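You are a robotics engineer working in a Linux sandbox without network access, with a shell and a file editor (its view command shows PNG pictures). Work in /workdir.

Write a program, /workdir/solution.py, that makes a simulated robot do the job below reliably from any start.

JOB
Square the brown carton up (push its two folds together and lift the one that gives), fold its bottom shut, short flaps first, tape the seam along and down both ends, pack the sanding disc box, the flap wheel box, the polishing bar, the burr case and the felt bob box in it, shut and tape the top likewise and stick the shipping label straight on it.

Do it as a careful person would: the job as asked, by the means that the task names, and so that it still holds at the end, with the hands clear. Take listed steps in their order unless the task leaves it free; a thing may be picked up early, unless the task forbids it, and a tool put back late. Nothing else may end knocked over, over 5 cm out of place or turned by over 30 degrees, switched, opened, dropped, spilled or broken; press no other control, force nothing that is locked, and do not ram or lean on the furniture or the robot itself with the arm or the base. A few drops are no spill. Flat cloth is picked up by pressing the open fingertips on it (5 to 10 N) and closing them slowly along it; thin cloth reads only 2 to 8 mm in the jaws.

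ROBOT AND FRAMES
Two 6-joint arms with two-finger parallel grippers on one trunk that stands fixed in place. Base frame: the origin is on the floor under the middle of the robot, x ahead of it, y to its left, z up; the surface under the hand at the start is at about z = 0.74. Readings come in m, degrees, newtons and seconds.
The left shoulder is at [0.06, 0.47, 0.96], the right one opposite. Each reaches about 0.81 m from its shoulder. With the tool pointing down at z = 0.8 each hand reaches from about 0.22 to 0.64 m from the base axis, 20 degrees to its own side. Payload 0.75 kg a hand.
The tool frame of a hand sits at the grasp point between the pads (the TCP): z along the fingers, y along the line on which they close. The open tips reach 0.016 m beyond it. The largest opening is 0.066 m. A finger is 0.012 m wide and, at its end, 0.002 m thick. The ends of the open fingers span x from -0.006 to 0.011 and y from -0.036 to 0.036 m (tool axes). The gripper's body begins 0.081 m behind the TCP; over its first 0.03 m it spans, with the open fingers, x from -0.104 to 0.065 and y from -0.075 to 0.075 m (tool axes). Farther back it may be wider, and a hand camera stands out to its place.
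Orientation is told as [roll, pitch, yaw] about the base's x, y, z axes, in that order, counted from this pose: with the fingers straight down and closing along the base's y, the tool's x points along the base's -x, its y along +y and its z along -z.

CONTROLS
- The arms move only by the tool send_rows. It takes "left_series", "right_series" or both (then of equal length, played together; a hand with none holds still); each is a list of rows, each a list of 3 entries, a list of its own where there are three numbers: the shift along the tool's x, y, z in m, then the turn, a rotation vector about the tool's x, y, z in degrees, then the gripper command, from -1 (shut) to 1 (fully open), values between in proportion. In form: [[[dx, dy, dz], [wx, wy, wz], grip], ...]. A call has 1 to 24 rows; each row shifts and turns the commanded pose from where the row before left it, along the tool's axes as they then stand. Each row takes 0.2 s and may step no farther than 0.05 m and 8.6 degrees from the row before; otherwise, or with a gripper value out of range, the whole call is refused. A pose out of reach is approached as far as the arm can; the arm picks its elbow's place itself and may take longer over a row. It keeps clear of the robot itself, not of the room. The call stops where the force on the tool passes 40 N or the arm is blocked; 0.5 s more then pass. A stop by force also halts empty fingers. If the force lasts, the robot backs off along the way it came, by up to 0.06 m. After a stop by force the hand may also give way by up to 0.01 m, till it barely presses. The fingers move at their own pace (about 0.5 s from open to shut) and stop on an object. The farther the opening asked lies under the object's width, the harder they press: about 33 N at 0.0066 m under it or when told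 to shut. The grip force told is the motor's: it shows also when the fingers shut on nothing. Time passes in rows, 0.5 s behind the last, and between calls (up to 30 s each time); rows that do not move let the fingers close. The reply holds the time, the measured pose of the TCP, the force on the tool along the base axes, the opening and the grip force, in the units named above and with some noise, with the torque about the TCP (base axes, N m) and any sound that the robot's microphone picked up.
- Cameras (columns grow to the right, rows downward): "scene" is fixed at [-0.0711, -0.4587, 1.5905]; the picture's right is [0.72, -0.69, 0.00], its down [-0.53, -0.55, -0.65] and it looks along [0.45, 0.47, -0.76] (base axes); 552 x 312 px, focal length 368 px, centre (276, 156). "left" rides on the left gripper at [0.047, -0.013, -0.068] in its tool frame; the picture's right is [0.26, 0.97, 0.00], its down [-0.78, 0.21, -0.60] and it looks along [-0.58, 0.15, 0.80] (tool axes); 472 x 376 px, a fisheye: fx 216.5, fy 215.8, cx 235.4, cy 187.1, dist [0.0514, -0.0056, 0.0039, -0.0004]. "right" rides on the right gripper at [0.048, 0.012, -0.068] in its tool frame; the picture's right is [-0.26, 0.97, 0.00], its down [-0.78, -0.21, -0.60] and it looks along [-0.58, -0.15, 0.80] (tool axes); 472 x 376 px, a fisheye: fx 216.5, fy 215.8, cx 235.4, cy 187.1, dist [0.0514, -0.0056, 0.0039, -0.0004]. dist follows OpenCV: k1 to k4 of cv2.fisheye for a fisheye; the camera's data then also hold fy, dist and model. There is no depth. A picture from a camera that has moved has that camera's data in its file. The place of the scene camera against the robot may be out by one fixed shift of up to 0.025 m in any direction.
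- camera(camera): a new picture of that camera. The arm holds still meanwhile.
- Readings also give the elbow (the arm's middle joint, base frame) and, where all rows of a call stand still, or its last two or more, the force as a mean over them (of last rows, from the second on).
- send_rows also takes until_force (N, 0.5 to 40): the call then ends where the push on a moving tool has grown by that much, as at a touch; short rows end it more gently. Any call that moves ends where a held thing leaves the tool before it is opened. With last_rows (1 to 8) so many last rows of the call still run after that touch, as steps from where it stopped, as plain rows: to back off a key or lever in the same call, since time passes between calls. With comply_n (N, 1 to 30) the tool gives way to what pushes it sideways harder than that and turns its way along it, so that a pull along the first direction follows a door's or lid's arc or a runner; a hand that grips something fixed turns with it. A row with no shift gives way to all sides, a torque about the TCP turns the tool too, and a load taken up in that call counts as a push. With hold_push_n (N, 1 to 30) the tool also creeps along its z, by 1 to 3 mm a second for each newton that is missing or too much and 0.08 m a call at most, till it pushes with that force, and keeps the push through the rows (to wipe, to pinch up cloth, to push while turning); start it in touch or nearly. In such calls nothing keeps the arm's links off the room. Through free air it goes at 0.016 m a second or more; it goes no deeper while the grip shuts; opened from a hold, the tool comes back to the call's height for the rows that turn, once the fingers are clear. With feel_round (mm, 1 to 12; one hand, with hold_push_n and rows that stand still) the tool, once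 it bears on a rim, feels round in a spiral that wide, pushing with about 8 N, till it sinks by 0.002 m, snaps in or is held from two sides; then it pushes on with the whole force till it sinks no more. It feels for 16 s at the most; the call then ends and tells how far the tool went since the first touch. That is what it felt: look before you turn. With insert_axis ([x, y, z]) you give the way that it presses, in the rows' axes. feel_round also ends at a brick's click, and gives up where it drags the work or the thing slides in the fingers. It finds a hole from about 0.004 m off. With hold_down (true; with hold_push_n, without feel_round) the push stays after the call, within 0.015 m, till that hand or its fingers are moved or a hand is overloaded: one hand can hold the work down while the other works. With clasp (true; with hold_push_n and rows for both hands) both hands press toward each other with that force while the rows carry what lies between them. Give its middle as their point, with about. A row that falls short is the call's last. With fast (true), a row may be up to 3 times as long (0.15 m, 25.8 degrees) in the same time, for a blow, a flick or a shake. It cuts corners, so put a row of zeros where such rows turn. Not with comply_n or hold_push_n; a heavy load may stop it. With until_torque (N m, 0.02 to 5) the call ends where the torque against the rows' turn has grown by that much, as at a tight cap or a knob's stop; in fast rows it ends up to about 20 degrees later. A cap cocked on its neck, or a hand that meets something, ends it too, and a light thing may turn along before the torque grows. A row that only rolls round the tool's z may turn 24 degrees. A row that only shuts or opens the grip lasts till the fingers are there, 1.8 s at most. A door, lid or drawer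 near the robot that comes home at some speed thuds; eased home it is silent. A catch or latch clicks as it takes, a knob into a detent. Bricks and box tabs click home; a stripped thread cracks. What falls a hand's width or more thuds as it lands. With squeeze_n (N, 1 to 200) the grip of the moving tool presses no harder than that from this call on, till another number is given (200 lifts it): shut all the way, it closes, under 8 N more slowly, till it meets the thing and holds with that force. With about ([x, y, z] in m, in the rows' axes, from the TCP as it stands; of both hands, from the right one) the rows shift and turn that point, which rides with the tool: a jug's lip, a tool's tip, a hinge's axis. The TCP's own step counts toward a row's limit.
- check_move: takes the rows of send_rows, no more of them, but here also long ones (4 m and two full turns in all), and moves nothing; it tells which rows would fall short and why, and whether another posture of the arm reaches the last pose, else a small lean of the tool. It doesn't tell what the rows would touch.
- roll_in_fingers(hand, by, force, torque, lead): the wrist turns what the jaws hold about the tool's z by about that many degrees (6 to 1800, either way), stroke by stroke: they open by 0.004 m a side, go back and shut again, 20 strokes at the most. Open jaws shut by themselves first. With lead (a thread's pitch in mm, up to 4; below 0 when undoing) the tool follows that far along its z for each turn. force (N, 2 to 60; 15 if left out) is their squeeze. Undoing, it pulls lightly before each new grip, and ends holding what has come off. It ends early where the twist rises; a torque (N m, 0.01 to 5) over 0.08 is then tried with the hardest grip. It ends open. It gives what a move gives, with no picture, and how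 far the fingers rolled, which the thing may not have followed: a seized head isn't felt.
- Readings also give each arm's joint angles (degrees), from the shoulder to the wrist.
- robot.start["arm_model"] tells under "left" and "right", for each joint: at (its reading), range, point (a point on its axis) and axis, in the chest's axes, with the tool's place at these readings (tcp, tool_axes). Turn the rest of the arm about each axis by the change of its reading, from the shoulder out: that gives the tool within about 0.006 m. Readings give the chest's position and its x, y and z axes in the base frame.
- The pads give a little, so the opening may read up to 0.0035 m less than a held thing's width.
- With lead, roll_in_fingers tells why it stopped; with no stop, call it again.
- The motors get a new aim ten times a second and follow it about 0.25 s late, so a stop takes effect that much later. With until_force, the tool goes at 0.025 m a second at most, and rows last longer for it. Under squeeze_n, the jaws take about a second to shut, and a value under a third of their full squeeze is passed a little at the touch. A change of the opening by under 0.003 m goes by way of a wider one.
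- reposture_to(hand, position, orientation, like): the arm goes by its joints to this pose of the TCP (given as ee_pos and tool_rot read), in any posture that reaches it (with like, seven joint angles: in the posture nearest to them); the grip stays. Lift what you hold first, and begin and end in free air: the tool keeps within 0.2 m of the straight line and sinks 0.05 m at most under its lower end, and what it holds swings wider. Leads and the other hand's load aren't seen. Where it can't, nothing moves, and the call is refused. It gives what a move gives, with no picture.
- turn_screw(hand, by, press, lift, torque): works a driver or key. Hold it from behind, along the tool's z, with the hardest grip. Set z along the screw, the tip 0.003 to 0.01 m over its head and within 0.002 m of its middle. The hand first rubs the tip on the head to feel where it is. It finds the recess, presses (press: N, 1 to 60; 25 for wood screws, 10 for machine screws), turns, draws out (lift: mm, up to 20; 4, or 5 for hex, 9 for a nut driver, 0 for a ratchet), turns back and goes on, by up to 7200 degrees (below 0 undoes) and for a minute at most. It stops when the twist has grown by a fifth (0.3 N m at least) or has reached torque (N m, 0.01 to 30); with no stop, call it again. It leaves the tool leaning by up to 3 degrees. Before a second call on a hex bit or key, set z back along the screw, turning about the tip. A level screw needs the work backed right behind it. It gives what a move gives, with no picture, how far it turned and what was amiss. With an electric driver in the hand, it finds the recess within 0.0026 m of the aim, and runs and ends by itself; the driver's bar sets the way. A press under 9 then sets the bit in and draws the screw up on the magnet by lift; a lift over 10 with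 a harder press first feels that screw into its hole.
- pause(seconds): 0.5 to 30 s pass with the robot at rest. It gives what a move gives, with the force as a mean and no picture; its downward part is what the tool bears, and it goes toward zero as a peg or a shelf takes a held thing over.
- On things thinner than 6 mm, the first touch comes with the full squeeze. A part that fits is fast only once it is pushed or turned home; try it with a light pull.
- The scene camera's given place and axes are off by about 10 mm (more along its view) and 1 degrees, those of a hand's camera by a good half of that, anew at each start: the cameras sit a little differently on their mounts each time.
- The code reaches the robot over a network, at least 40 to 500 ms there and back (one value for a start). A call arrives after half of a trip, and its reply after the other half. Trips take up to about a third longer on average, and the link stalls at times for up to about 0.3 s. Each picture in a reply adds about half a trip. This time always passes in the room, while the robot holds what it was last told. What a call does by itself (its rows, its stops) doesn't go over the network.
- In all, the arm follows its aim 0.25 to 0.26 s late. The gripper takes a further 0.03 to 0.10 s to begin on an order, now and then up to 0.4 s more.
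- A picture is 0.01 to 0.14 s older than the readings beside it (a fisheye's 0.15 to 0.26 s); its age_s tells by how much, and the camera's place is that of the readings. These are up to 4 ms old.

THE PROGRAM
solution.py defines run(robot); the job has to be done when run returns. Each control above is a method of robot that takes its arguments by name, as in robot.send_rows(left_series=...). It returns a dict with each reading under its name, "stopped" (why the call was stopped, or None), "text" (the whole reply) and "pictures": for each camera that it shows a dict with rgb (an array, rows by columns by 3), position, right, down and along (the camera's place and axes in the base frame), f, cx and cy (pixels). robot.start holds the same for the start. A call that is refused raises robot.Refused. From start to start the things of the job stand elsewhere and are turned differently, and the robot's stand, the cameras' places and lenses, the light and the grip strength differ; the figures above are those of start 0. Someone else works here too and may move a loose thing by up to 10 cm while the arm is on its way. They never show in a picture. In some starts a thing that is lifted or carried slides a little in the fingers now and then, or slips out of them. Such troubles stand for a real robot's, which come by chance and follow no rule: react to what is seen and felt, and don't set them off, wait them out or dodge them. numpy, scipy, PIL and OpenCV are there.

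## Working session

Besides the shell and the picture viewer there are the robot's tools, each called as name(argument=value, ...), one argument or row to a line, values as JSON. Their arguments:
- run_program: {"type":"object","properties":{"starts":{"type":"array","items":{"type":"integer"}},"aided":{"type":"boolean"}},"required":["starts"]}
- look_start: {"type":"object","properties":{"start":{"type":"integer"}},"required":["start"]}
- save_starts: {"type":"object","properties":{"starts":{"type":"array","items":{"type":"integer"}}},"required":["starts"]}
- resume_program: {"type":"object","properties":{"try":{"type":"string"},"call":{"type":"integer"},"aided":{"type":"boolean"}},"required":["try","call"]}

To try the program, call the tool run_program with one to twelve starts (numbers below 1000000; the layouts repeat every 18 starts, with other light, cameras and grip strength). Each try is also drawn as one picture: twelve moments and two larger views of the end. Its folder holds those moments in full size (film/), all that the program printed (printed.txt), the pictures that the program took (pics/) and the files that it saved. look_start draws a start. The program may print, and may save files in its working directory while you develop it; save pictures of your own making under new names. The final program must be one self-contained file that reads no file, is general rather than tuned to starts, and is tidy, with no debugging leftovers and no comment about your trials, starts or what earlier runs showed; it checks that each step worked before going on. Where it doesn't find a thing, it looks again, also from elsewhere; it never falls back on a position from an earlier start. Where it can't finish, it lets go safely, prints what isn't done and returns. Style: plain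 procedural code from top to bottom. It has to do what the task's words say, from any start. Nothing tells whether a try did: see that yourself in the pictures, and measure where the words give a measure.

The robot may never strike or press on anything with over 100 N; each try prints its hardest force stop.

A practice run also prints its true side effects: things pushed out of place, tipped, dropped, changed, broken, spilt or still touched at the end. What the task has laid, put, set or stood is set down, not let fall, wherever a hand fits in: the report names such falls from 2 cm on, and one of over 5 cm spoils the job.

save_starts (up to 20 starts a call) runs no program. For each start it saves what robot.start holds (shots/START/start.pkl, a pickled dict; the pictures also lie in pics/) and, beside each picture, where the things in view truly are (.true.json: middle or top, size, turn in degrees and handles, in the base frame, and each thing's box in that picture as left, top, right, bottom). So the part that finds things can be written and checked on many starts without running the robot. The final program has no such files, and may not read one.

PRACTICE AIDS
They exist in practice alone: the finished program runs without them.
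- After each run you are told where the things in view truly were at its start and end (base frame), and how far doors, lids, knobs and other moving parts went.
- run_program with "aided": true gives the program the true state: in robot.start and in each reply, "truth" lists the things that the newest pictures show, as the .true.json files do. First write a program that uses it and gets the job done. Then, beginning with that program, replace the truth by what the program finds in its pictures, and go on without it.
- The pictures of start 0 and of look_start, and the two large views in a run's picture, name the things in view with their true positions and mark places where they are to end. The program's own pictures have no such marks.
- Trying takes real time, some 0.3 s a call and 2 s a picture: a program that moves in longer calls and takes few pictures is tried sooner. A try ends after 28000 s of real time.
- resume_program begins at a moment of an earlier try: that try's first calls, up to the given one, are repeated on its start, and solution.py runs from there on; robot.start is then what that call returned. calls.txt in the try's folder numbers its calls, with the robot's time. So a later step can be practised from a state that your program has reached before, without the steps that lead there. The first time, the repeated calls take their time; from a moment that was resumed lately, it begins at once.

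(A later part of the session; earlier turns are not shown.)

View /workdir/runs/061_start67/film.png

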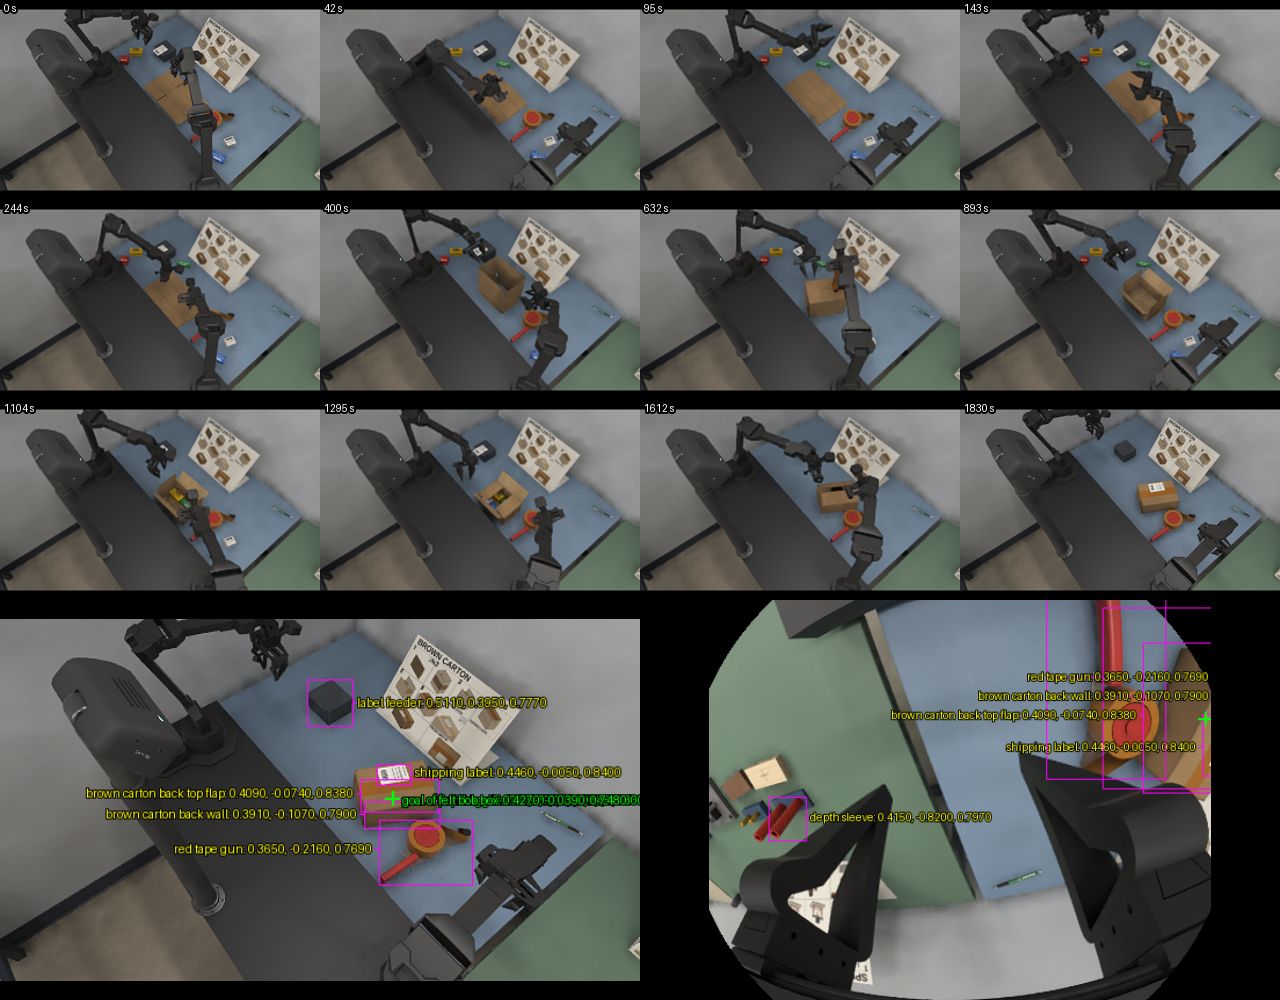

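```bash
cd /workdir; cat dev/unwrap.py
```

```text
def unwrap(views,sc=1.0):
    """the carton's ends and top, unrolled, each spot from the view that faces it best"""
    T=level_frame(S.box); s=np.arange(-.21,.21,.001/sc); y=np.arange(.08,-.08,-.001/sc); E=HALF_LENGTH+BOARD
    Y,Sx=np.meshgrid(y,s,indexing='ij'); P=np.stack([np.clip(Sx,-E,E)+Y*sin(S.box[3]),Y,LID-np.maximum(0,abs(Sx)-E)],-1)
    Nn=np.where((abs(Sx)>E)[...,None],np.sign(Sx)[...,None]*EX,UP); best=np.zeros(Y.shape)+.1; im=np.zeros(Y.shape+(3,))
    for v in views:
        px=project(v,apply(T,P)); f=(unit(apply(inverse(T),v.pose[:3,3])-P)*Nn).sum(-1)*(sample(v.kind,px)!=HIDDEN); m=f>best
        im[m]=np.stack([sample(v.rgb[...,c],px,1) for c in range(3)],-1)[m]; best=np.maximum(best,f)
    im[abs(Sx)>E]*=1.5
    return np.ascontiguousarray(im.clip(0,255).astype(np.uint8)[...,::-1])
def tapes(run,starts,cols=3,sc=1.0):
    ims=[]
    for s in starts:
        for l in open(rundir('%d_%d'%(run,s))+'/out.txt'):
            if 'TAPED' in l:
                c=int(l.split()[0]); n=load('%d_%d'%(run,s),c)
                if S.box[LONG].min()<70: continue
                im=unwrap([view_at(k) for k in sorted(PIC) if n-2<=k<=c and 'scene' not in PIC[k]],sc); cv2.putText(im,'%d:%d %s'%(s,c,l.split()[-1]),(3,14),0,.5,(0,255,255),1); ims.append(np.pad(im,((2,2),(2,2),(0,0))))
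    sheet(ims,cols)
```

```bash
cd /workdir && cat mk.py && wc -l src/*.py && diff -r src src_061 && echo same
```

```text
#!/usr/bin/env python3
"""mk.py final | mk.py [last=N] [first=N] [snap=1,2] [@run_start:call] [extra.py]"""
import sys,glob,base64
src=''.join(open(f).read() for f in sorted(glob.glob('/workdir/src/[a-w]_*.py')))
A=sys.argv[1:]
if A!=['final']:
    o=dict(a.split('=') for a in A if '=' in a); R=None; call=0
    for a in A:
        if a[0]=='@':
            r,call=a[1:].split(':'); n,s=r.split('_'); d='%03d_start%s'%(int(n),s)
            R=base64.b64encode(open('/workdir/runs/%s/state_%s.pkl'%(d,call),'rb').read()); print('resume',d,call)
    src+='\nRESUME=%r\nCALL0=%s\nLAST=%s\nFIRST=%s\nSNAP=[%s]\n'%(R,call,o.get('last',99),o.get('first'),o.get('snap',''))
    src+=open('/workdir/dev/harness.py').read()
    for a in A:
        if a.endswith('.py'): src+='\n'+open(a).read()
compile(src,'s','exec'); open('/workdir/solution.py','w').write(src); print(len(src.splitlines()),'lines')
  584 src/a_motion.py
  302 src/b_vision.py
  345 src/c_survey.py
  292 src/d_carton.py
  225 src/e_tape.py
  127 src/f_pack.py
  152 src/g_label.py
 2027 total
same
```

```bash
cd /workdir && cat src/a_motion.py src/b_vision.py
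```

```text
"""Makes up a flat carton, packs five things in it, tapes it shut and labels it.

Lengths are in metres and angles in degrees. A pose is a 4 x 4 matrix. The carton's own frame lies at its
middle: x along the seam, y across it, z out through the top.
"""
import itertools
import math
from contextlib import suppress
from functools import partial
from types import SimpleNamespace

import cv2
import numpy as np
from scipy import ndimage
from scipy.interpolate import interp1d
from scipy.optimize import differential_evolution
from scipy.spatial.transform import Rotation

S = SimpleNamespace()           # all that is known of the robot and the room during one run


class Trouble(Exception):
    """A step did not go as it should."""


# ---------------------------------------------------------------- geometry

EX, EY, UP = np.eye(3)
ZERO = np.zeros(3)
TABLE = 0.74


def vec(*values):
    return np.array(values, float)


def norm(v):
    return np.sqrt(np.sum(np.square(v), axis=-1))


def unit(v):
    return v / (norm(v)[..., None] + 1e-12)


def sin(angle):
    return np.sin(np.radians(angle))


def cos(angle):
    return np.cos(np.radians(angle))


def atan(y, x):
    return np.degrees(np.arctan2(y, x))


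def wrap(angle, period=360):
    return (angle + period / 2) % period - period / 2


def grid(xs, ys, zs):
    return np.array([(x, y, z) for x in xs for y in ys for z in zs], float)


def shifted(*offset):
    T = np.eye(4)
    T[:3, 3] = offset[0] if len(offset) == 1 else offset
    return T


def turned(axis, angle=1.0):
    T = np.eye(4)
    T[:3, :3] = cv2.Rodrigues(np.radians(axis * float(angle)))[0]
    return T


def spin(axis, angles):
    """Rotation matrices about the x, y or z axis (0, 1, 2) for an array of angles."""
    R = np.zeros(np.shape(angles) + (3, 3))
    i, j = (axis + 1) % 3, (axis + 2) % 3
    c, s = cos(angles), sin(angles)
    R[..., axis, axis], R[..., i, i], R[..., j, j], R[..., j, i], R[..., i, j] = 1, c, c, s, -s
    return R


def placed(x, y, yaw, z=TABLE):
    return shifted(x, y, z) @ turned(UP, yaw)


def pointing(azimuth, elevation, roll=0):
    """Tool axes for fingers that point along the azimuth and down by the elevation, unrolled with the camera below."""
    return turned(UP, azimuth) @ turned(EY, 90 + elevation) @ turned(UP, roll)


def inverse(T):
    return np.linalg.inv(T)


def apply(T, points):
    return points @ T[:3, :3].T + T[:3, 3]


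def rotation_of(T):
    return np.degrees(cv2.Rodrigues(T[:3, :3])[0].ravel())


def yaw_of(T):
    return atan(T[1, 0], T[0, 0])


def between(A, B, shares):
    """Poses at these shares of the straight way from A to B."""
    turn = rotation_of(A.T @ B)
    return [shifted((B[:3, 3] - A[:3, 3]) * t) @ A @ turned(turn, t) if t < 1 else B for t in shares]


def strides(poses, step, turn):
    """The number of steps that each leg of a run of poses needs."""
    A, B = np.asarray(poses[:-1]), np.asarray(poses[1:])
    angle = np.degrees(np.arccos(np.clip(((A * B)[:, :3, :3].sum((1, 2)) - 1) / 2, -1, 1)))
    return np.maximum(norm((B - A)[:, :3, 3]) / step, angle / turn)


def best_figures(cost, guess, lowest, highest, rounds):
    """Searches between the bounds for the figures with the least cost."""
    lowest, highest = vec(*lowest), vec(*highest)
    guess = np.clip(guess, lowest, highest)
    free = highest > lowest

    def full(shares):
        x = guess.copy()
        x[free] = lowest[free] + shares * (highest - lowest)[free]
        return x

    result = differential_evolution(lambda shares: cost(full(shares)), [(0, 1)] * free.sum(), maxiter=rounds, tol=0.002,
                                    popsize=max(3, 24 // free.sum()), x0=(guess - lowest)[free] / (highest - lowest)[free],
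                                    mutation=(0.4, 0.9), polish=False, seed=S.random)
    return full(result.x), result.fun


def good_figures(cost, guess, lowest, highest, standards):
    """Searches afresh and then closely round what it found, with a lower standard each time, until the cost meets it."""
    best, span = (guess, np.inf), np.subtract(highest, lowest) / 12
    for standard in standards:
        x, _ = best_figures(cost, guess, lowest, highest, 40)
        best = min(best, best_figures(cost, x, np.maximum(x - span, lowest), np.minimum(x + span, highest), 15),
                   key=lambda found: found[1])
        if best[1] < standard:
            break
    return best


# ---------------------------------------------------------------- the arms

HANDS = ('left', 'right')
OTHER = {'left': 'right', 'right': 'left'}
SIDE = {'left': -1, 'right': 1}
SHOULDER = {'left': vec(0.06, 0.47, 0.96), 'right': vec(0.06, -0.47, 0.96)}
JOINT_SIGN = {'left': vec(-1, 1, 1, -1, 1, -1), 'right': np.ones(6)}
UPPER_ARM, FOREARM, HAND_LENGTH, ELBOW_KINK = 0.3059, 0.3, 0.1997, 11.23
LOWEST = vec(-120, -60, 28, -168, -100, -168)
HIGHEST = vec(120, 66, 165, 168, 108, 168)
EASE = vec(10, 5, 15, 10, 10, 10)               # a joint this far from its limit is at ease
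STRAIGHT = 9                                    # a wrist that is bent less than this cannot follow a line
STIFFNESS = vec(160, 140, 180, 45, 100, 15)     # N m per radian that a joint lies off its aim
LADEN_REACH = 0.572                             # with the wrist farther out, the shoulder cannot raise the tape gun
OPEN = 0.066
TIP = 0.016


def links(Q, base):
    """Elbow, wrist and tool axes for joint angles Q."""
    waist = spin(2, Q[..., 0])
    fore = waist @ spin(1, Q[..., 1] + Q[..., 2])
    elbow = base + UPPER_ARM * (waist @ spin(1, Q[..., 1] + ELBOW_KINK))[..., 2]
    return elbow, elbow + FOREARM * fore[..., 2], fore @ spin(2, Q[..., 3]) @ spin(1, Q[..., 4]) @ spin(2, Q[..., 5])


def tool_pose(Q, base):
    _, wrist, R = links(Q, base)
    T = np.zeros(Q.shape[:-1] + (4, 4))
    T[..., :3, :3], T[..., :3, 3], T[..., 3, 3] = R, wrist + HAND_LENGTH * R[..., 2], 1
    return T


def joints_for(hand, T, wrist_side=1):
    """Joint angles for tool poses, with the wrist bent to that side. Out of reach, the elbow falls below its range."""
    T = np.asarray(T)
    wrist = T[..., :3, 3] - HAND_LENGTH * T[..., :3, 2] - S.base[hand]
    reach = norm(wrist)
    bend = np.degrees(np.arccos(np.clip((reach ** 2 - UPPER_ARM ** 2 - FOREARM ** 2) / (2 * UPPER_ARM * FOREARM), -1, 1)))
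    waist = atan(wrist[..., 1], wrist[..., 0])
    lift = atan(norm(wrist[..., :2]), wrist[..., 2]) - atan(FOREARM * sin(bend), UPPER_ARM + FOREARM * cos(bend))
    M = np.swapaxes(spin(2, waist) @ spin(1, lift + bend), -1, -2) @ T[..., :3, :3]
    short = 1000 * np.maximum(0, reach - UPPER_ARM - FOREARM)
    N = M * wrist_side
    return np.stack([waist, lift - ELBOW_KINK, bend + ELBOW_KINK - short, atan(N[..., 1, 2], N[..., 0, 2]),
                     wrist_side * atan(norm(M[..., :2, 2]), M[..., 2, 2]), atan(N[..., 2, 1], -N[..., 2, 0])], -1)


def joint_margins(Q):
    """How far a run of postures keeps from the limits, from a straight wrist and from jumps; 1 is ample."""
    return np.r_[np.minimum(Q - LOWEST, HIGHEST - Q).min(0) / EASE, (np.abs(Q[:, 4]).min() - STRAIGHT) / 10,
                 max(-1, (80 - np.abs(np.diff(Q, axis=0)).max(initial=0)) / 25)]


def tightness(margins):
    """Next to nothing for margins of 1 and more, UNFIT and more for any below 0."""
    return np.where(margins > 0, np.exp(-2 * np.abs(margins)) + 3 * np.exp(-8 * np.abs(margins)), UNFIT * (1 - margins)).sum(-1)


def postures(hand, poses):
    """The easier of the two runs of postures that give these tool poses."""
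    Q = joints_for(hand, poses)
    flipped = np.column_stack([Q[:, :3], wrap(Q[:, 3:] * [1, -1, 1] + [180, 0, 180])])
    return min(Q, flipped, key=lambda run: tightness(joint_margins(run)) + np.abs(run[0] - S.q[hand]).max() / 1000)


def jacobian(q, point):
    """Row i: how a point given in the tool's frame moves per radian of joint i."""
    elbow, wrist, R = links(q, ZERO)
    across = vec(-sin(q[0]), cos(q[0]), 0)
    axes = [UP, across, across, unit(wrist - elbow), R @ vec(sin(q[5]), cos(q[5]), 0), R[:, 2]]
    return np.cross(axes, wrist + R @ (point + HAND_LENGTH * UP) - [ZERO, ZERO, elbow, wrist, wrist, wrist])


def bearing(hand, point):
    return atan(point[1] - SHOULDER[hand][1], point[0] - SHOULDER[hand][0])


def readings(hand):
    return np.delete(S.last[hand + '_joint angles'], 2) * JOINT_SIGN[hand]


def measured_joints(hand):
    return readings(hand) + S.errors[hand][:6]


def measured(hand):
    return tool_pose(measured_joints(hand), S.base[hand])


def meant(hand):
    return tool_pose(S.q[hand], S.base[hand])


def trailing(hand, q):
    """How far the joints stay behind their aims, from friction and the arm's weight."""
    _, wrist, R = links(q, ZERO)
    reach = (wrist + 0.1 * R[:, 2]) @ vec(cos(q[0]), sin(q[0]), 0)
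    friction = vec(0.16, 0.37 + 1.7 * reach, 0.43, 0.15, 0.2, 0.1)
    return S.way[hand] * friction + vec(0, -0.25 - 2.4 * reach, -0.35, 0, 0, 0) + S.bias[hand]


def aim_for(hand, q, push):
    """The joint aims that hold the arm at q while it bears its load and pushes with that force."""
    load = S.load[hand]
    torque = jacobian(q, load.tip) @ push + jacobian(q, load.centre) @ UP * load.weight
    return q - S.errors[hand][:6] + trailing(hand, q) + np.degrees(torque / STIFFNESS)


def take_readings_as_aims():
    for hand in HANDS:
        S.aim[hand], S.q[hand] = readings(hand), measured_joints(hand)
        S.way[hand], S.push[hand] = np.zeros(6), ZERO


def reposture(hand, q):
    """In free air: goes to a posture close by. This also sets the commanded pose, from which the rows count."""
    aim = aim_for(hand, q, ZERO)
    T = tool_pose(aim, SHOULDER[hand])
    angles = Rotation.from_matrix((T @ turned(EY, 180))[:3, :3]).as_euler('xyz', degrees=True)
    try:
        S.last = S.robot.reposture_to(hand=hand, position=T[:3, 3].tolist(), orientation=angles.tolist(),
                                      like=np.insert(aim * JOINT_SIGN[hand], 2, 0).tolist())
    except S.robot.Refused:
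        return False
    S.aim[hand], S.q[hand] = aim, q
    if S.last['stopped'] or np.abs(readings(hand) - aim).max() > 15:
        take_readings_as_aims()
        return False
    return True


def play(rows, leeway=1.0, **options):
    """Runs the hands' equally long lists of (joint angles, push, opening), as long as the hands keep within the leeway."""
    aims = {hand: [np.r_[S.aim[hand], S.q[hand], S.opening[hand]]] for hand in rows}
    for moment in zip(*rows.values()):
        legs = {}
        for hand, (q, push, opening) in zip(rows, moment):
            S.way[hand], S.push[hand] = np.clip(S.way[hand] + (q - aims[hand][-1][6:12]) / 0.15, -1, 1), push
            legs[hand] = np.array([np.r_[aims[hand][-1][:12], opening], np.r_[aim_for(hand, q, push), q, opening]])
        count = int(max(strides(tool_pose(leg[:, :6], ZERO), 0.047, 8.2)[0] for leg in legs.values())) + 2
        for hand in rows:
            aims[hand] += list(np.linspace(*legs[hand], count)[1:])
    for first in range(0, len(next(iter(aims.values()))) - 1, 24):
        series = {}
        for hand in rows:
            part = np.array(aims[hand][first:first + 25])
            poses = tool_pose(part[:, :6], ZERO)
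            series[hand + '_series'] = [[D[:3, 3].tolist(), rotation_of(D).tolist(), float(min(1, 2 * opening / OPEN - 1))]
                                        for D, opening in zip(inverse(poses[:-1]) @ poses[1:], part[1:, 12])]
            S.aim[hand], S.q[hand], S.opening[hand] = part[-1, :6], part[-1, 6:12], part[-1, 12]
        S.last = S.robot.send_rows(**series, **options)
        S.rips += str(S.last.get('heard')).count('rip')
        if S.last['stopped'] or 'out of reach' in S.last['text']:
            take_readings_as_aims()
            raise Trouble('an arm was stopped on its way')
        if any(has_lost_load(hand) for hand in rows):
            raise Trouble('a thing has slipped out of the fingers')
        if max(norm(lag_of(hand)) for hand in rows) > leeway:
            raise Trouble('a hand has not met what it should')


def lag_of(hand):
    return (measured(hand) - meant(hand))[:3, 3]


def stay(hands, rows=1, **options):
    play({hand: [(S.q[hand], S.push[hand], S.opening[hand])] * rows for hand in hands}, **options)


def set_jaws(hand, opening, **options):
    S.opening[hand] = opening
    stay([hand], 3, **options)
    return S.last[hand + '_grip_width']


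def grip(hand, it, width, force):
    if abs(set_jaws(hand, 0, squeeze_n=force) - width) > 0.006:
        let_go(hand, min(OPEN, width + 0.025))
        raise Trouble('the fingers have missed the %s' % it.name)


def take_up(hand, it, load):
    S.load[hand] = load
    del S.blocks[it.name]


def let_go(hand, opening):
    S.load[hand] = load_of()
    set_jaws(hand, opening, squeeze_n=200)


def has_lost_load(hand):
    return S.load[hand].weight > 0 and S.last[hand + '_grip_width'] < 0.01


def wait(seconds):
    S.last = S.robot.pause(seconds=seconds)


def learn_lag(hands, gain=0.4):
    """In free air: takes what the joints still lack into their later aims."""
    for hand in hands:
        S.bias[hand] = S.bias[hand] + gain * np.clip(S.q[hand] - measured_joints(hand), -1, 1)


# ---------------------------------------------------------------- scripts
# A script is a list of beats. In a beat, hands go straight to an act each: a pose, an opening and a push.

def act(pose, opening=0.0, push=ZERO):
    return SimpleNamespace(pose=pose, opening=opening, push=push)


def touch(point, axes, opening=0.0, push=ZERO, x=0.0025, y=0.0):
    """The act that has the spot (x, y) of the fingers' ends at the point."""
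    return act(shifted(point) @ axes @ shifted(-x, -y, -TIP), opening, push)


def beat(step=0.03, rows=1, **acts):
    """The hands go no farther than step in a row of 0.2 s, and take at least so many rows."""
    return SimpleNamespace(step=step, rows=rows, acts=acts)


def both(act_of, *figures, step=0.03, rows=1):
    return beat(step, rows, **{hand: act_of(SIDE[hand], *figures) for hand in HANDS})


def set_at(T, script):
    return [beat(b.step, b.rows, **{hand: act(T @ a.pose, a.opening, T[:3, :3] @ a.push) for hand, a in b.acts.items()})
            for b in script]


def trace(script, rough=True):
    """For each hand of the first beat: its poses, pushes and openings, row by row or in rough steps."""
    now = script[0].acts
    rows = {hand: [(a.pose, a.push, a.opening)] for hand, a in now.items()}
    for b in script[1:]:
        then = {**now, **b.acts}
        step, turn, count = (0.06, 25, 1) if rough else (b.step, 7.5, b.rows)
        count = max(count, *(math.ceil(strides([now[hand].pose, a.pose], step, turn)[0] - 0.01) for hand, a in b.acts.items()))
        shares = np.arange(1, count + 1) / count
        for hand, a in now.items():
            rows[hand] += [(T, a.push + (then[hand].push - a.push) * t, then[hand].opening)
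                           for T, t in zip(between(a.pose, then[hand].pose, shares), shares)]
< truncated lines 397-575 >
...obot, S.last, S.random = robot, robot.start, np.random.default_rng(0)
    S.base, S.packed, S.gun_home, S.gun_out, S.rips = dict(SHOULDER), [], None, False, 0
    S.q, S.aim, S.way, S.push, S.mount, S.lens, S.gain, S.fingers, S.pose = ({} for _ in range(9))
    S.errors = {hand: np.zeros(15) for hand in HANDS}
    S.bias = {hand: np.zeros(6) for hand in HANDS}
    S.opening = {hand: OPEN for hand in HANDS}
    S.load = {hand: load_of() for hand in HANDS}
    S.blocks = {'unseen': [(shifted(0, 0, TABLE), vec(2, 2, 0.09)), (shifted(1, 0, TABLE), vec(0.4, 2, 0.28))],
                'wall': [wall_at(0.58)]}
    take_readings_as_aims()


# ---------------------------------------------------------------- seeing

DARK, BENCH, GREY, WHITE, CARD, ORANGE, YELLOW, RED, GREEN, BLUE, HIDDEN = range(11)
CORNERS = grid([-1, 1], [-1, 1], [-1, 1])
EDGES = np.array([(a, b) for a in CORNERS for b in CORNERS if (b >= a).all() and (b - a).sum() == 2])


def tints(rgb):
    """How much warmer and how much greener than grey the pixels are."""
    r, g, b = np.moveaxis(np.log(rgb + 6), -1, 0)
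    return r - b, g - (r + b) / 2


def camera_pose(picture):
    u, _, vt = np.linalg.svd(np.column_stack([picture['right'], picture['down'], picture['along']]))
    T = shifted(picture['position'])
    T[:3, :3] = u @ vt
    return T


def bent(angle, lens):
    return angle * np.polyval(np.r_[lens['dist'][::-1], 1], angle ** 2)


def set_up_camera(hand):
    """The camera's mount, and a white balance that gives the blue bench a standard colour."""
    start = S.robot.start
    picture, model = start['pictures'][hand], start['arm_model'][hand]
    tool = shifted(np.add(model['tcp'], start['chest position']))
    tool[:3, :3] = np.transpose(model['tool_axes'])
    mount = inverse(tool) @ camera_pose(picture)
    S.mount[hand] = shifted(mount[:3, 3]) @ turned(rotation_of(mount))
    S.lens[hand] = {key: picture[key] for key in ('f', 'fy', 'cx', 'cy', 'dist')}


def balance(rgb):
    warm, green = tints(rgb)
    bench = (warm < -0.12) & (warm > -0.55) & (np.abs(green) < 0.07) & (rgb[..., 2] > 60)
    if not bench.any():
        return np.ones(3)
    bench &= np.abs(warm - np.percentile(warm[bench], 30)) < 0.06
    return vec(100, 118, 140) / np.median(rgb[bench], axis=0)


def eye(hand, q, errors):
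    """The true pose of a hand's camera at these joint readings."""
    tool = tool_pose(q + errors[:6], SHOULDER[hand] + errors[6:9])
    return tool @ shifted(errors[9:12]) @ S.mount[hand] @ turned(errors[12:15])


def take_view(hand):
    picture = S.robot.camera(camera=hand)['pictures'][hand]
    rgb = cv2.GaussianBlur(picture['rgb'].astype(np.float32), (0, 0), 0.8)
    if hand not in S.gain:
        S.gain[hand] = balance(rgb).astype(np.float32)
    rgb *= S.gain[hand]
    (warm, green), bright = tints(rgb), rgb.max(-1)
    kind = np.select([bright < 28, green < -0.22, (green > 0.33) & (warm > 0.8), green > 0.3, warm < -0.68, warm > 0.85,
                      warm > 0.28, bright < 75, warm < -0.19, rgb.min(-1) > 150],
                     [DARK, RED, YELLOW, GREEN, BLUE, ORANGE, CARD, DARK, BENCH, WHITE], GREY).astype(np.uint8)
    for printed in (BLUE, WHITE):
        kind[cv2.morphologyEx((kind == printed).astype(np.uint8), cv2.MORPH_CLOSE, np.ones((9, 9))) > 0] = printed
    kind[S.fingers.get(hand, False)] = HIDDEN
    q = joints_for(hand, shifted(S.base[hand] - SHOULDER[hand]) @ camera_pose(picture) @ inverse(S.mount[hand]),
                   np.sign(S.q[hand][4]))
    return SimpleNamespace(hand=hand, rgb=rgb, kind=kind, q=q, pose=eye(hand, q, S.errors[hand]))


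def project(view, points):
    lens = S.lens[view.hand]
    p = (points - view.pose[:3, 3]) @ view.pose[:3, :3]
    aside = norm(p[..., :2]) + 1e-12
    scale = bent(np.minimum(np.arctan2(aside, p[..., 2]), 1.8), lens) / aside
    return p[..., :2] * scale[..., None] * [lens['f'], lens['fy']] + [lens['cx'], lens['cy']]


def rays(view, pixels):
    lens = S.lens[view.hand]
    p = (pixels - vec(lens['cx'], lens['cy'])) / [lens['f'], lens['fy']]
    angles = np.linspace(0, 1.8, 300)
    angle = np.interp(norm(p), bent(angles, lens), angles)[..., None]
    return np.concatenate([unit(p) * np.sin(angle), np.cos(angle)], -1) @ view.pose[:3, :3].T


def on_level(view, pixels, z):
    """Where the rays of these pixels come down to height z."""
    d = rays(view, pixels)
    return view.pose[:3, 3] + d * ((z - view.pose[2, 3]) / np.minimum(d[..., 2:], -1e-3))


def sample(image, pixels, order=0):
    return ndimage.map_coordinates(image, [pixels[..., 1], pixels[..., 0]], order=order, cval=HIDDEN)


def depths(blocks, origin, directions):
    """How far each ray runs before it meets one of the blocks."""
    out = np.full(len(directions), np.inf)
    for T, half in blocks:
        slope = 1 / (T[:3, :3].T @ directions.T + 1e-12)
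        middle, span = ((T[:3, 3] - origin) @ T[:3, :3])[:, None] * slope, half[:, None] * np.abs(slope)
        enter, leave = (middle - span).max(0), (middle + span).min(0)
        out = np.where((enter < leave) & (enter > 0), np.minimum(out, enter), out)
    return out


def points_on(blocks, which, local):
    T = np.array([T for T, _ in blocks])[which]
    return np.einsum('nij,nj->ni', T[:, :3, :3], local) + T[:, :3, 3]


def silhouette(blocks, view, pitch):
    """Points on the outline of the blocks as the view sees it: their block, place on it, pixel and outward normal."""
    which, local, ahead = [], [], []
    for k, (_, half) in enumerate(blocks):
        for a, b in EDGES * half:
            count = round(norm(b - a) / pitch)
            which += [k] * count
            local.append(a + (b - a) * (np.arange(count)[:, None] + 0.5) / max(count, 1))
            ahead.append(local[-1] + unit(b - a) * 0.001)
    which, local, origin = np.array(which), np.vstack(local), view.pose[:3, 3]
    points, ahead = points_on(blocks, which, local), points_on(blocks, which, np.vstack(ahead))
    aside = unit(np.cross(ahead - points, points - origin))
    free = [np.isinf(depths(blocks, origin, points + aside * d - origin)) for d in (1e-5, 0.005, -1e-5, -0.005)]
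    side = 1.0 * (free[0] & free[1]) - (free[2] & free[3])
    keep = side != 0
    pixels = project(view, points[keep])
    normals = unit(project(view, ahead[keep]) - pixels)[:, ::-1] * [1, -1]
    outward = project(view, (points + aside * side[:, None] * 0.001)[keep]) - pixels
    return which[keep], local[keep], pixels, normals * np.sign((normals * outward).sum(1))[:, None]


def match_edges(thing, blocks, view, reach):
    """Pairs points of the outline with the nearest place where the thing's colours give way to the background."""
    which, local, pixels, normals = silhouette(blocks, view, thing.pitch)
    offsets = np.arange(-reach - 3, reach + 3.01, 0.25)
    across = pixels[:, None] + normals[:, None] * offsets[:, None]
    kind = sample(view.kind, across)
    inside, outside = np.isin(kind, thing.colours), np.isin(kind, thing.ground)
    rgb = np.stack([sample(view.rgb[..., c], across, 1) for c in range(3)], -1)
    rgb -= thing.shading * rgb.mean(-1, keepdims=True)
    strength = norm(rgb[:, 15:-9] - rgb[:, 9:-15]) * inside[:, 2:-22] * outside[:, 24:]
    offsets = offsets[12:-12]
    peak = offsets[(strength / (1 + (offsets / (reach + 3)) ** 2)).argmax(1)]
    weights = strength ** 4 * (np.abs(offsets - peak[:, None]) <= 1.5)
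    found = strength.max(1) > 5
    offset = (weights @ offsets)[found] / weights.sum(1)[found]
    return SimpleNamespace(view=view, which=which[found], local=local[found], normals=normals[found],
                           pixels=pixels[found] + normals[found] * offset[:, None])


def edge_errors(blocks, matches):
    return np.concatenate([((project(m.view, points_on(blocks, m.which, m.local)) - m.pixels) * m.normals).sum(1) for m in matches])


def improve(errors, x, guess, spread, tolerance):
    """A few steps of robust least squares from x, which is believed to lie within spread of guess."""
    free = np.flatnonzero(spread)
    now = errors(x)
    J = np.column_stack([(errors(x + 0.001 * spread[i] * np.eye(len(x))[i]) - now) / 0.001 for i in free])
    step = np.zeros(len(free))
    for _ in range(6):
        weights = 0.3 / (1 + ((now + J @ step) / tolerance) ** 2) / max(1, tolerance) ** 2
        step = -np.linalg.solve(J.T * weights @ J + np.eye(len(free)), J.T @ (weights * now) + (x - guess)[free] / spread[free])
    x = x.copy()
    x[free] += step * spread[free]
    return x


def fit_edges(thing, shape, x, guess, spread, views, reaches=(10, 6, 3, 2)):
    """The figures x for which the outline of the blocks shape(x) lies best on the edges in the views."""
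    for reach in reaches:
        matches = [match_edges(thing, shape(x), view, reach) for view in views]
        x = improve(lambda y: edge_errors(shape(y), matches), x, guess, spread, reach / 3)
    return x


def evidence(thing, view, centre, radius, count=1200):
    """Rays of a view that pass near centre, each with +1 where it shows the thing and -1 where the background."""
    towards = centre - view.pose[:3, 3]
    step = max(1, int(400 * min(1.0, radius / norm(towards)) / math.sqrt(count)))
    kind = view.kind[::step, ::step]
    votes = 1.0 * np.isin(kind, thing.colours) - np.isin(kind, thing.ground)
    directions = rays(view, np.argwhere(votes)[:, ::-1] * step)
    near = (norm(np.cross(directions, towards)) < radius) & (directions @ towards > 0)
    return view.pose[:3, 3], directions[near], votes[votes != 0][near]


def support(blocks, proofs):
    return sum(votes[np.isfinite(depths(blocks, origin, directions))].sum() for origin, directions, votes in proofs)


def agreement(thing, blocks, views):
    """The share of the outline that the views bear out, of what they show of it, and that length in metres."""
    good = bad = 0
    for view in views:
        _, _, pixels, normals = silhouette(blocks, view, thing.pitch)
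        inner, outer = sample(view.kind, pixels - 3 * normals), sample(view.kind, pixels + 3.5 * normals)
        good += (np.isin(inner, thing.colours) & np.isin(outer, thing.ground)).sum()
        bad += (np.isin(inner, thing.ground) | np.isin(outer, thing.colours)).sum()
    return good / max(1, good + bad), good * thing.pitch


# ---------------------------------------------------------------- the things

def block(centre, size, yaw=0):
    """A block from its centre and size in millimetres."""
    return shifted(vec(*centre) / 1000) @ turned(UP, yaw), vec(*size) / 2000


def moved(T, blocks):
    return [(T @ pose, half) for pose, half in blocks]


def corners_of(blocks):
    return np.vstack([apply(T, CORNERS * half) for T, half in blocks])


def thing(name, colours, ground, shape=(), level=0.0, hull=(), turns=180, lying=np.eye(4), pitch=0.005, shading=0.85):
    """Shape is what shows in its colours, hull what the hands must keep clear of, level its origin's height."""
    return SimpleNamespace(name=name, colours=colours, ground=ground, shape=shape, level=TABLE + level, hull=hull or shape,
                           turns=turns, lying=lying, pitch=pitch, shading=shading)


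def item(name, colours, size, slot, ground=(BENCH, CARD), shading=0.85):
    it = thing(name, colours, ground, [block(ZERO, size)], size[2] / 2000, shading=shading)
    it.size, it.slot = vec(*size) / 1000, vec(*slot) / 1000
    return it


ITEMS = [item('sanding disc box', [RED], (56, 56, 38), (75, 36)),
         item('flap wheel box', [YELLOW], (90, 46, 36), (-55, -40)),
         item('polishing bar', [GREEN], (100, 36, 26), (50, -42)),
         item('burr case', [BLUE], (80, 45, 22), (-1, 37)),
         item('felt bob box', [WHITE, GREY], (54, 44, 34), (-76, 38), shading=0.6)]
LABEL = thing('label', [WHITE], [DARK, BENCH, GREY], [block(ZERO, (90, 60, 0.2))], 0.075,
              [block((38, 0, -38), (124, 126, 80)), block(ZERO, (106, 76, 16))], shading=0)
GUN = thing('tape gun', [RED, ORANGE], [BENCH, GREY, WHITE],
            [block(ZERO, (104, 20.7, 48), a) for a in np.arange(0, 180, 22.5)] + [block((-124.5, -27, -2), (127, 19.4, 31))], 0.03,
            [block(ZERO, (106, 60, 60), a) for a in (30, 90, 150)]
            + [block((60, -35, 0), (116, 76, 60)), block((-120, -27, -7), (142, 20, 46))], turns=360)
UPTURNED_GUN = thing(GUN.name, GUN.colours, [BENCH], GUN.shape, 0.025, turns=360, lying=turned(EX, 180) @ shifted(0, -0.03, 0))
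HANDLE_AND_HUB = thing('handle and hub', [RED], [ORANGE, CARD],
                       [block((0, 0, 26), (73, 14.5, 1), a) for a in np.arange(0, 180, 22.5)] + GUN.shape[-1:])
CARTON = thing('carton', [CARD], [BENCH, GREY, WHITE], pitch=0.008)
HALF_LENGTH, HALF_WIDTH, BOARD = 0.11, 0.075, 0.0035
LONG_HINGE, SHORT_HINGE, LONG_FLAP, SHORT_FLAP = 0.0485, 0.044, 0.0753, 0.0772
LID, FLOOR = LONG_HINGE + BOARD, 0.001 - SHORT_HINGE

# The carton's figures: x, y, yaw, how far it is out of square, the angles of its upper and lower flaps,
# and its roll: 90 when it lies with the upper flaps toward the robot.
SHEAR, UPPER, SHORT, LONG, LOWER, ROLL = 3, slice(4, 8), slice(4, 6), slice(6, 8), slice(8, 12), 12


def wall_frames(shear):
    """For the walls at +x, -x, +y and -y: a frame on the middle of the inner face, with y pointing out of the carton."""
    end = shifted(HALF_LENGTH, 0, 0) @ turned(UP, -90 - shear)
    side = shifted(HALF_WIDTH * sin(shear), HALF_WIDTH * cos(shear), 0)
    return [end, turned(UP, 180) @ end, side, turned(UP, 180) @ side]


def level_frame(box):
    """An upright frame at the carton's middle."""
    standing = LID if box[LOWER].mean() > 45 else LONG_HINGE + LONG_FLAP
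    return placed(*box[:3], TABLE + (BOARD + HALF_WIDTH * cos(box[SHEAR]) if box[ROLL] else standing))


def carton_blocks(box):
    """Walls and flaps. The flaps' angles count inward from straight, in the order of the walls."""
    pose, blocks = level_frame(box) @ turned(EX, box[ROLL]), []
    for k, wall in enumerate(wall_frames(box[SHEAR])):
        half, hinge, length = (HALF_WIDTH, SHORT_HINGE, SHORT_FLAP) if k < 2 else (HALF_LENGTH, LONG_HINGE, LONG_FLAP)
        blocks.append((pose @ wall @ shifted(0, BOARD / 2, 0), vec(half, BOARD / 2, hinge)))
        for end, angle in ((1, box[UPPER][k]), (-1, box[LOWER][k])):
            flap = pose @ wall @ shifted(0, 0, end * hinge) @ turned(EX, end * angle) @ shifted(0, BOARD / 2, end * length / 2)
            blocks.append((flap, vec(half - 0.003, BOARD / 2, length / 2)))
    return blocks


def carton_hull(box):
    T = level_frame(box)
    points = apply(inverse(T), corners_of(carton_blocks(box)))
    return T @ shifted((points.max(0) + points.min(0)) / 2), (points.max(0) - points.min(0)) / 2


def changed(box, part, values):
    box = box.copy()
    box[part] = values
    return box


FLAT = vec(0, 0, 0, 88, *np.zeros(8), 90)
FLAT_BLOCKS = carton_blocks(FLAT)


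def flat_carton(x):
    return moved(placed(x[0], x[1], x[2], 0), FLAT_BLOCKS)


def flat_slab(x):
    return [(placed(x[0], x[1], x[2], TABLE + 0.007), vec(0.185, 0.123, 0.004))]
```

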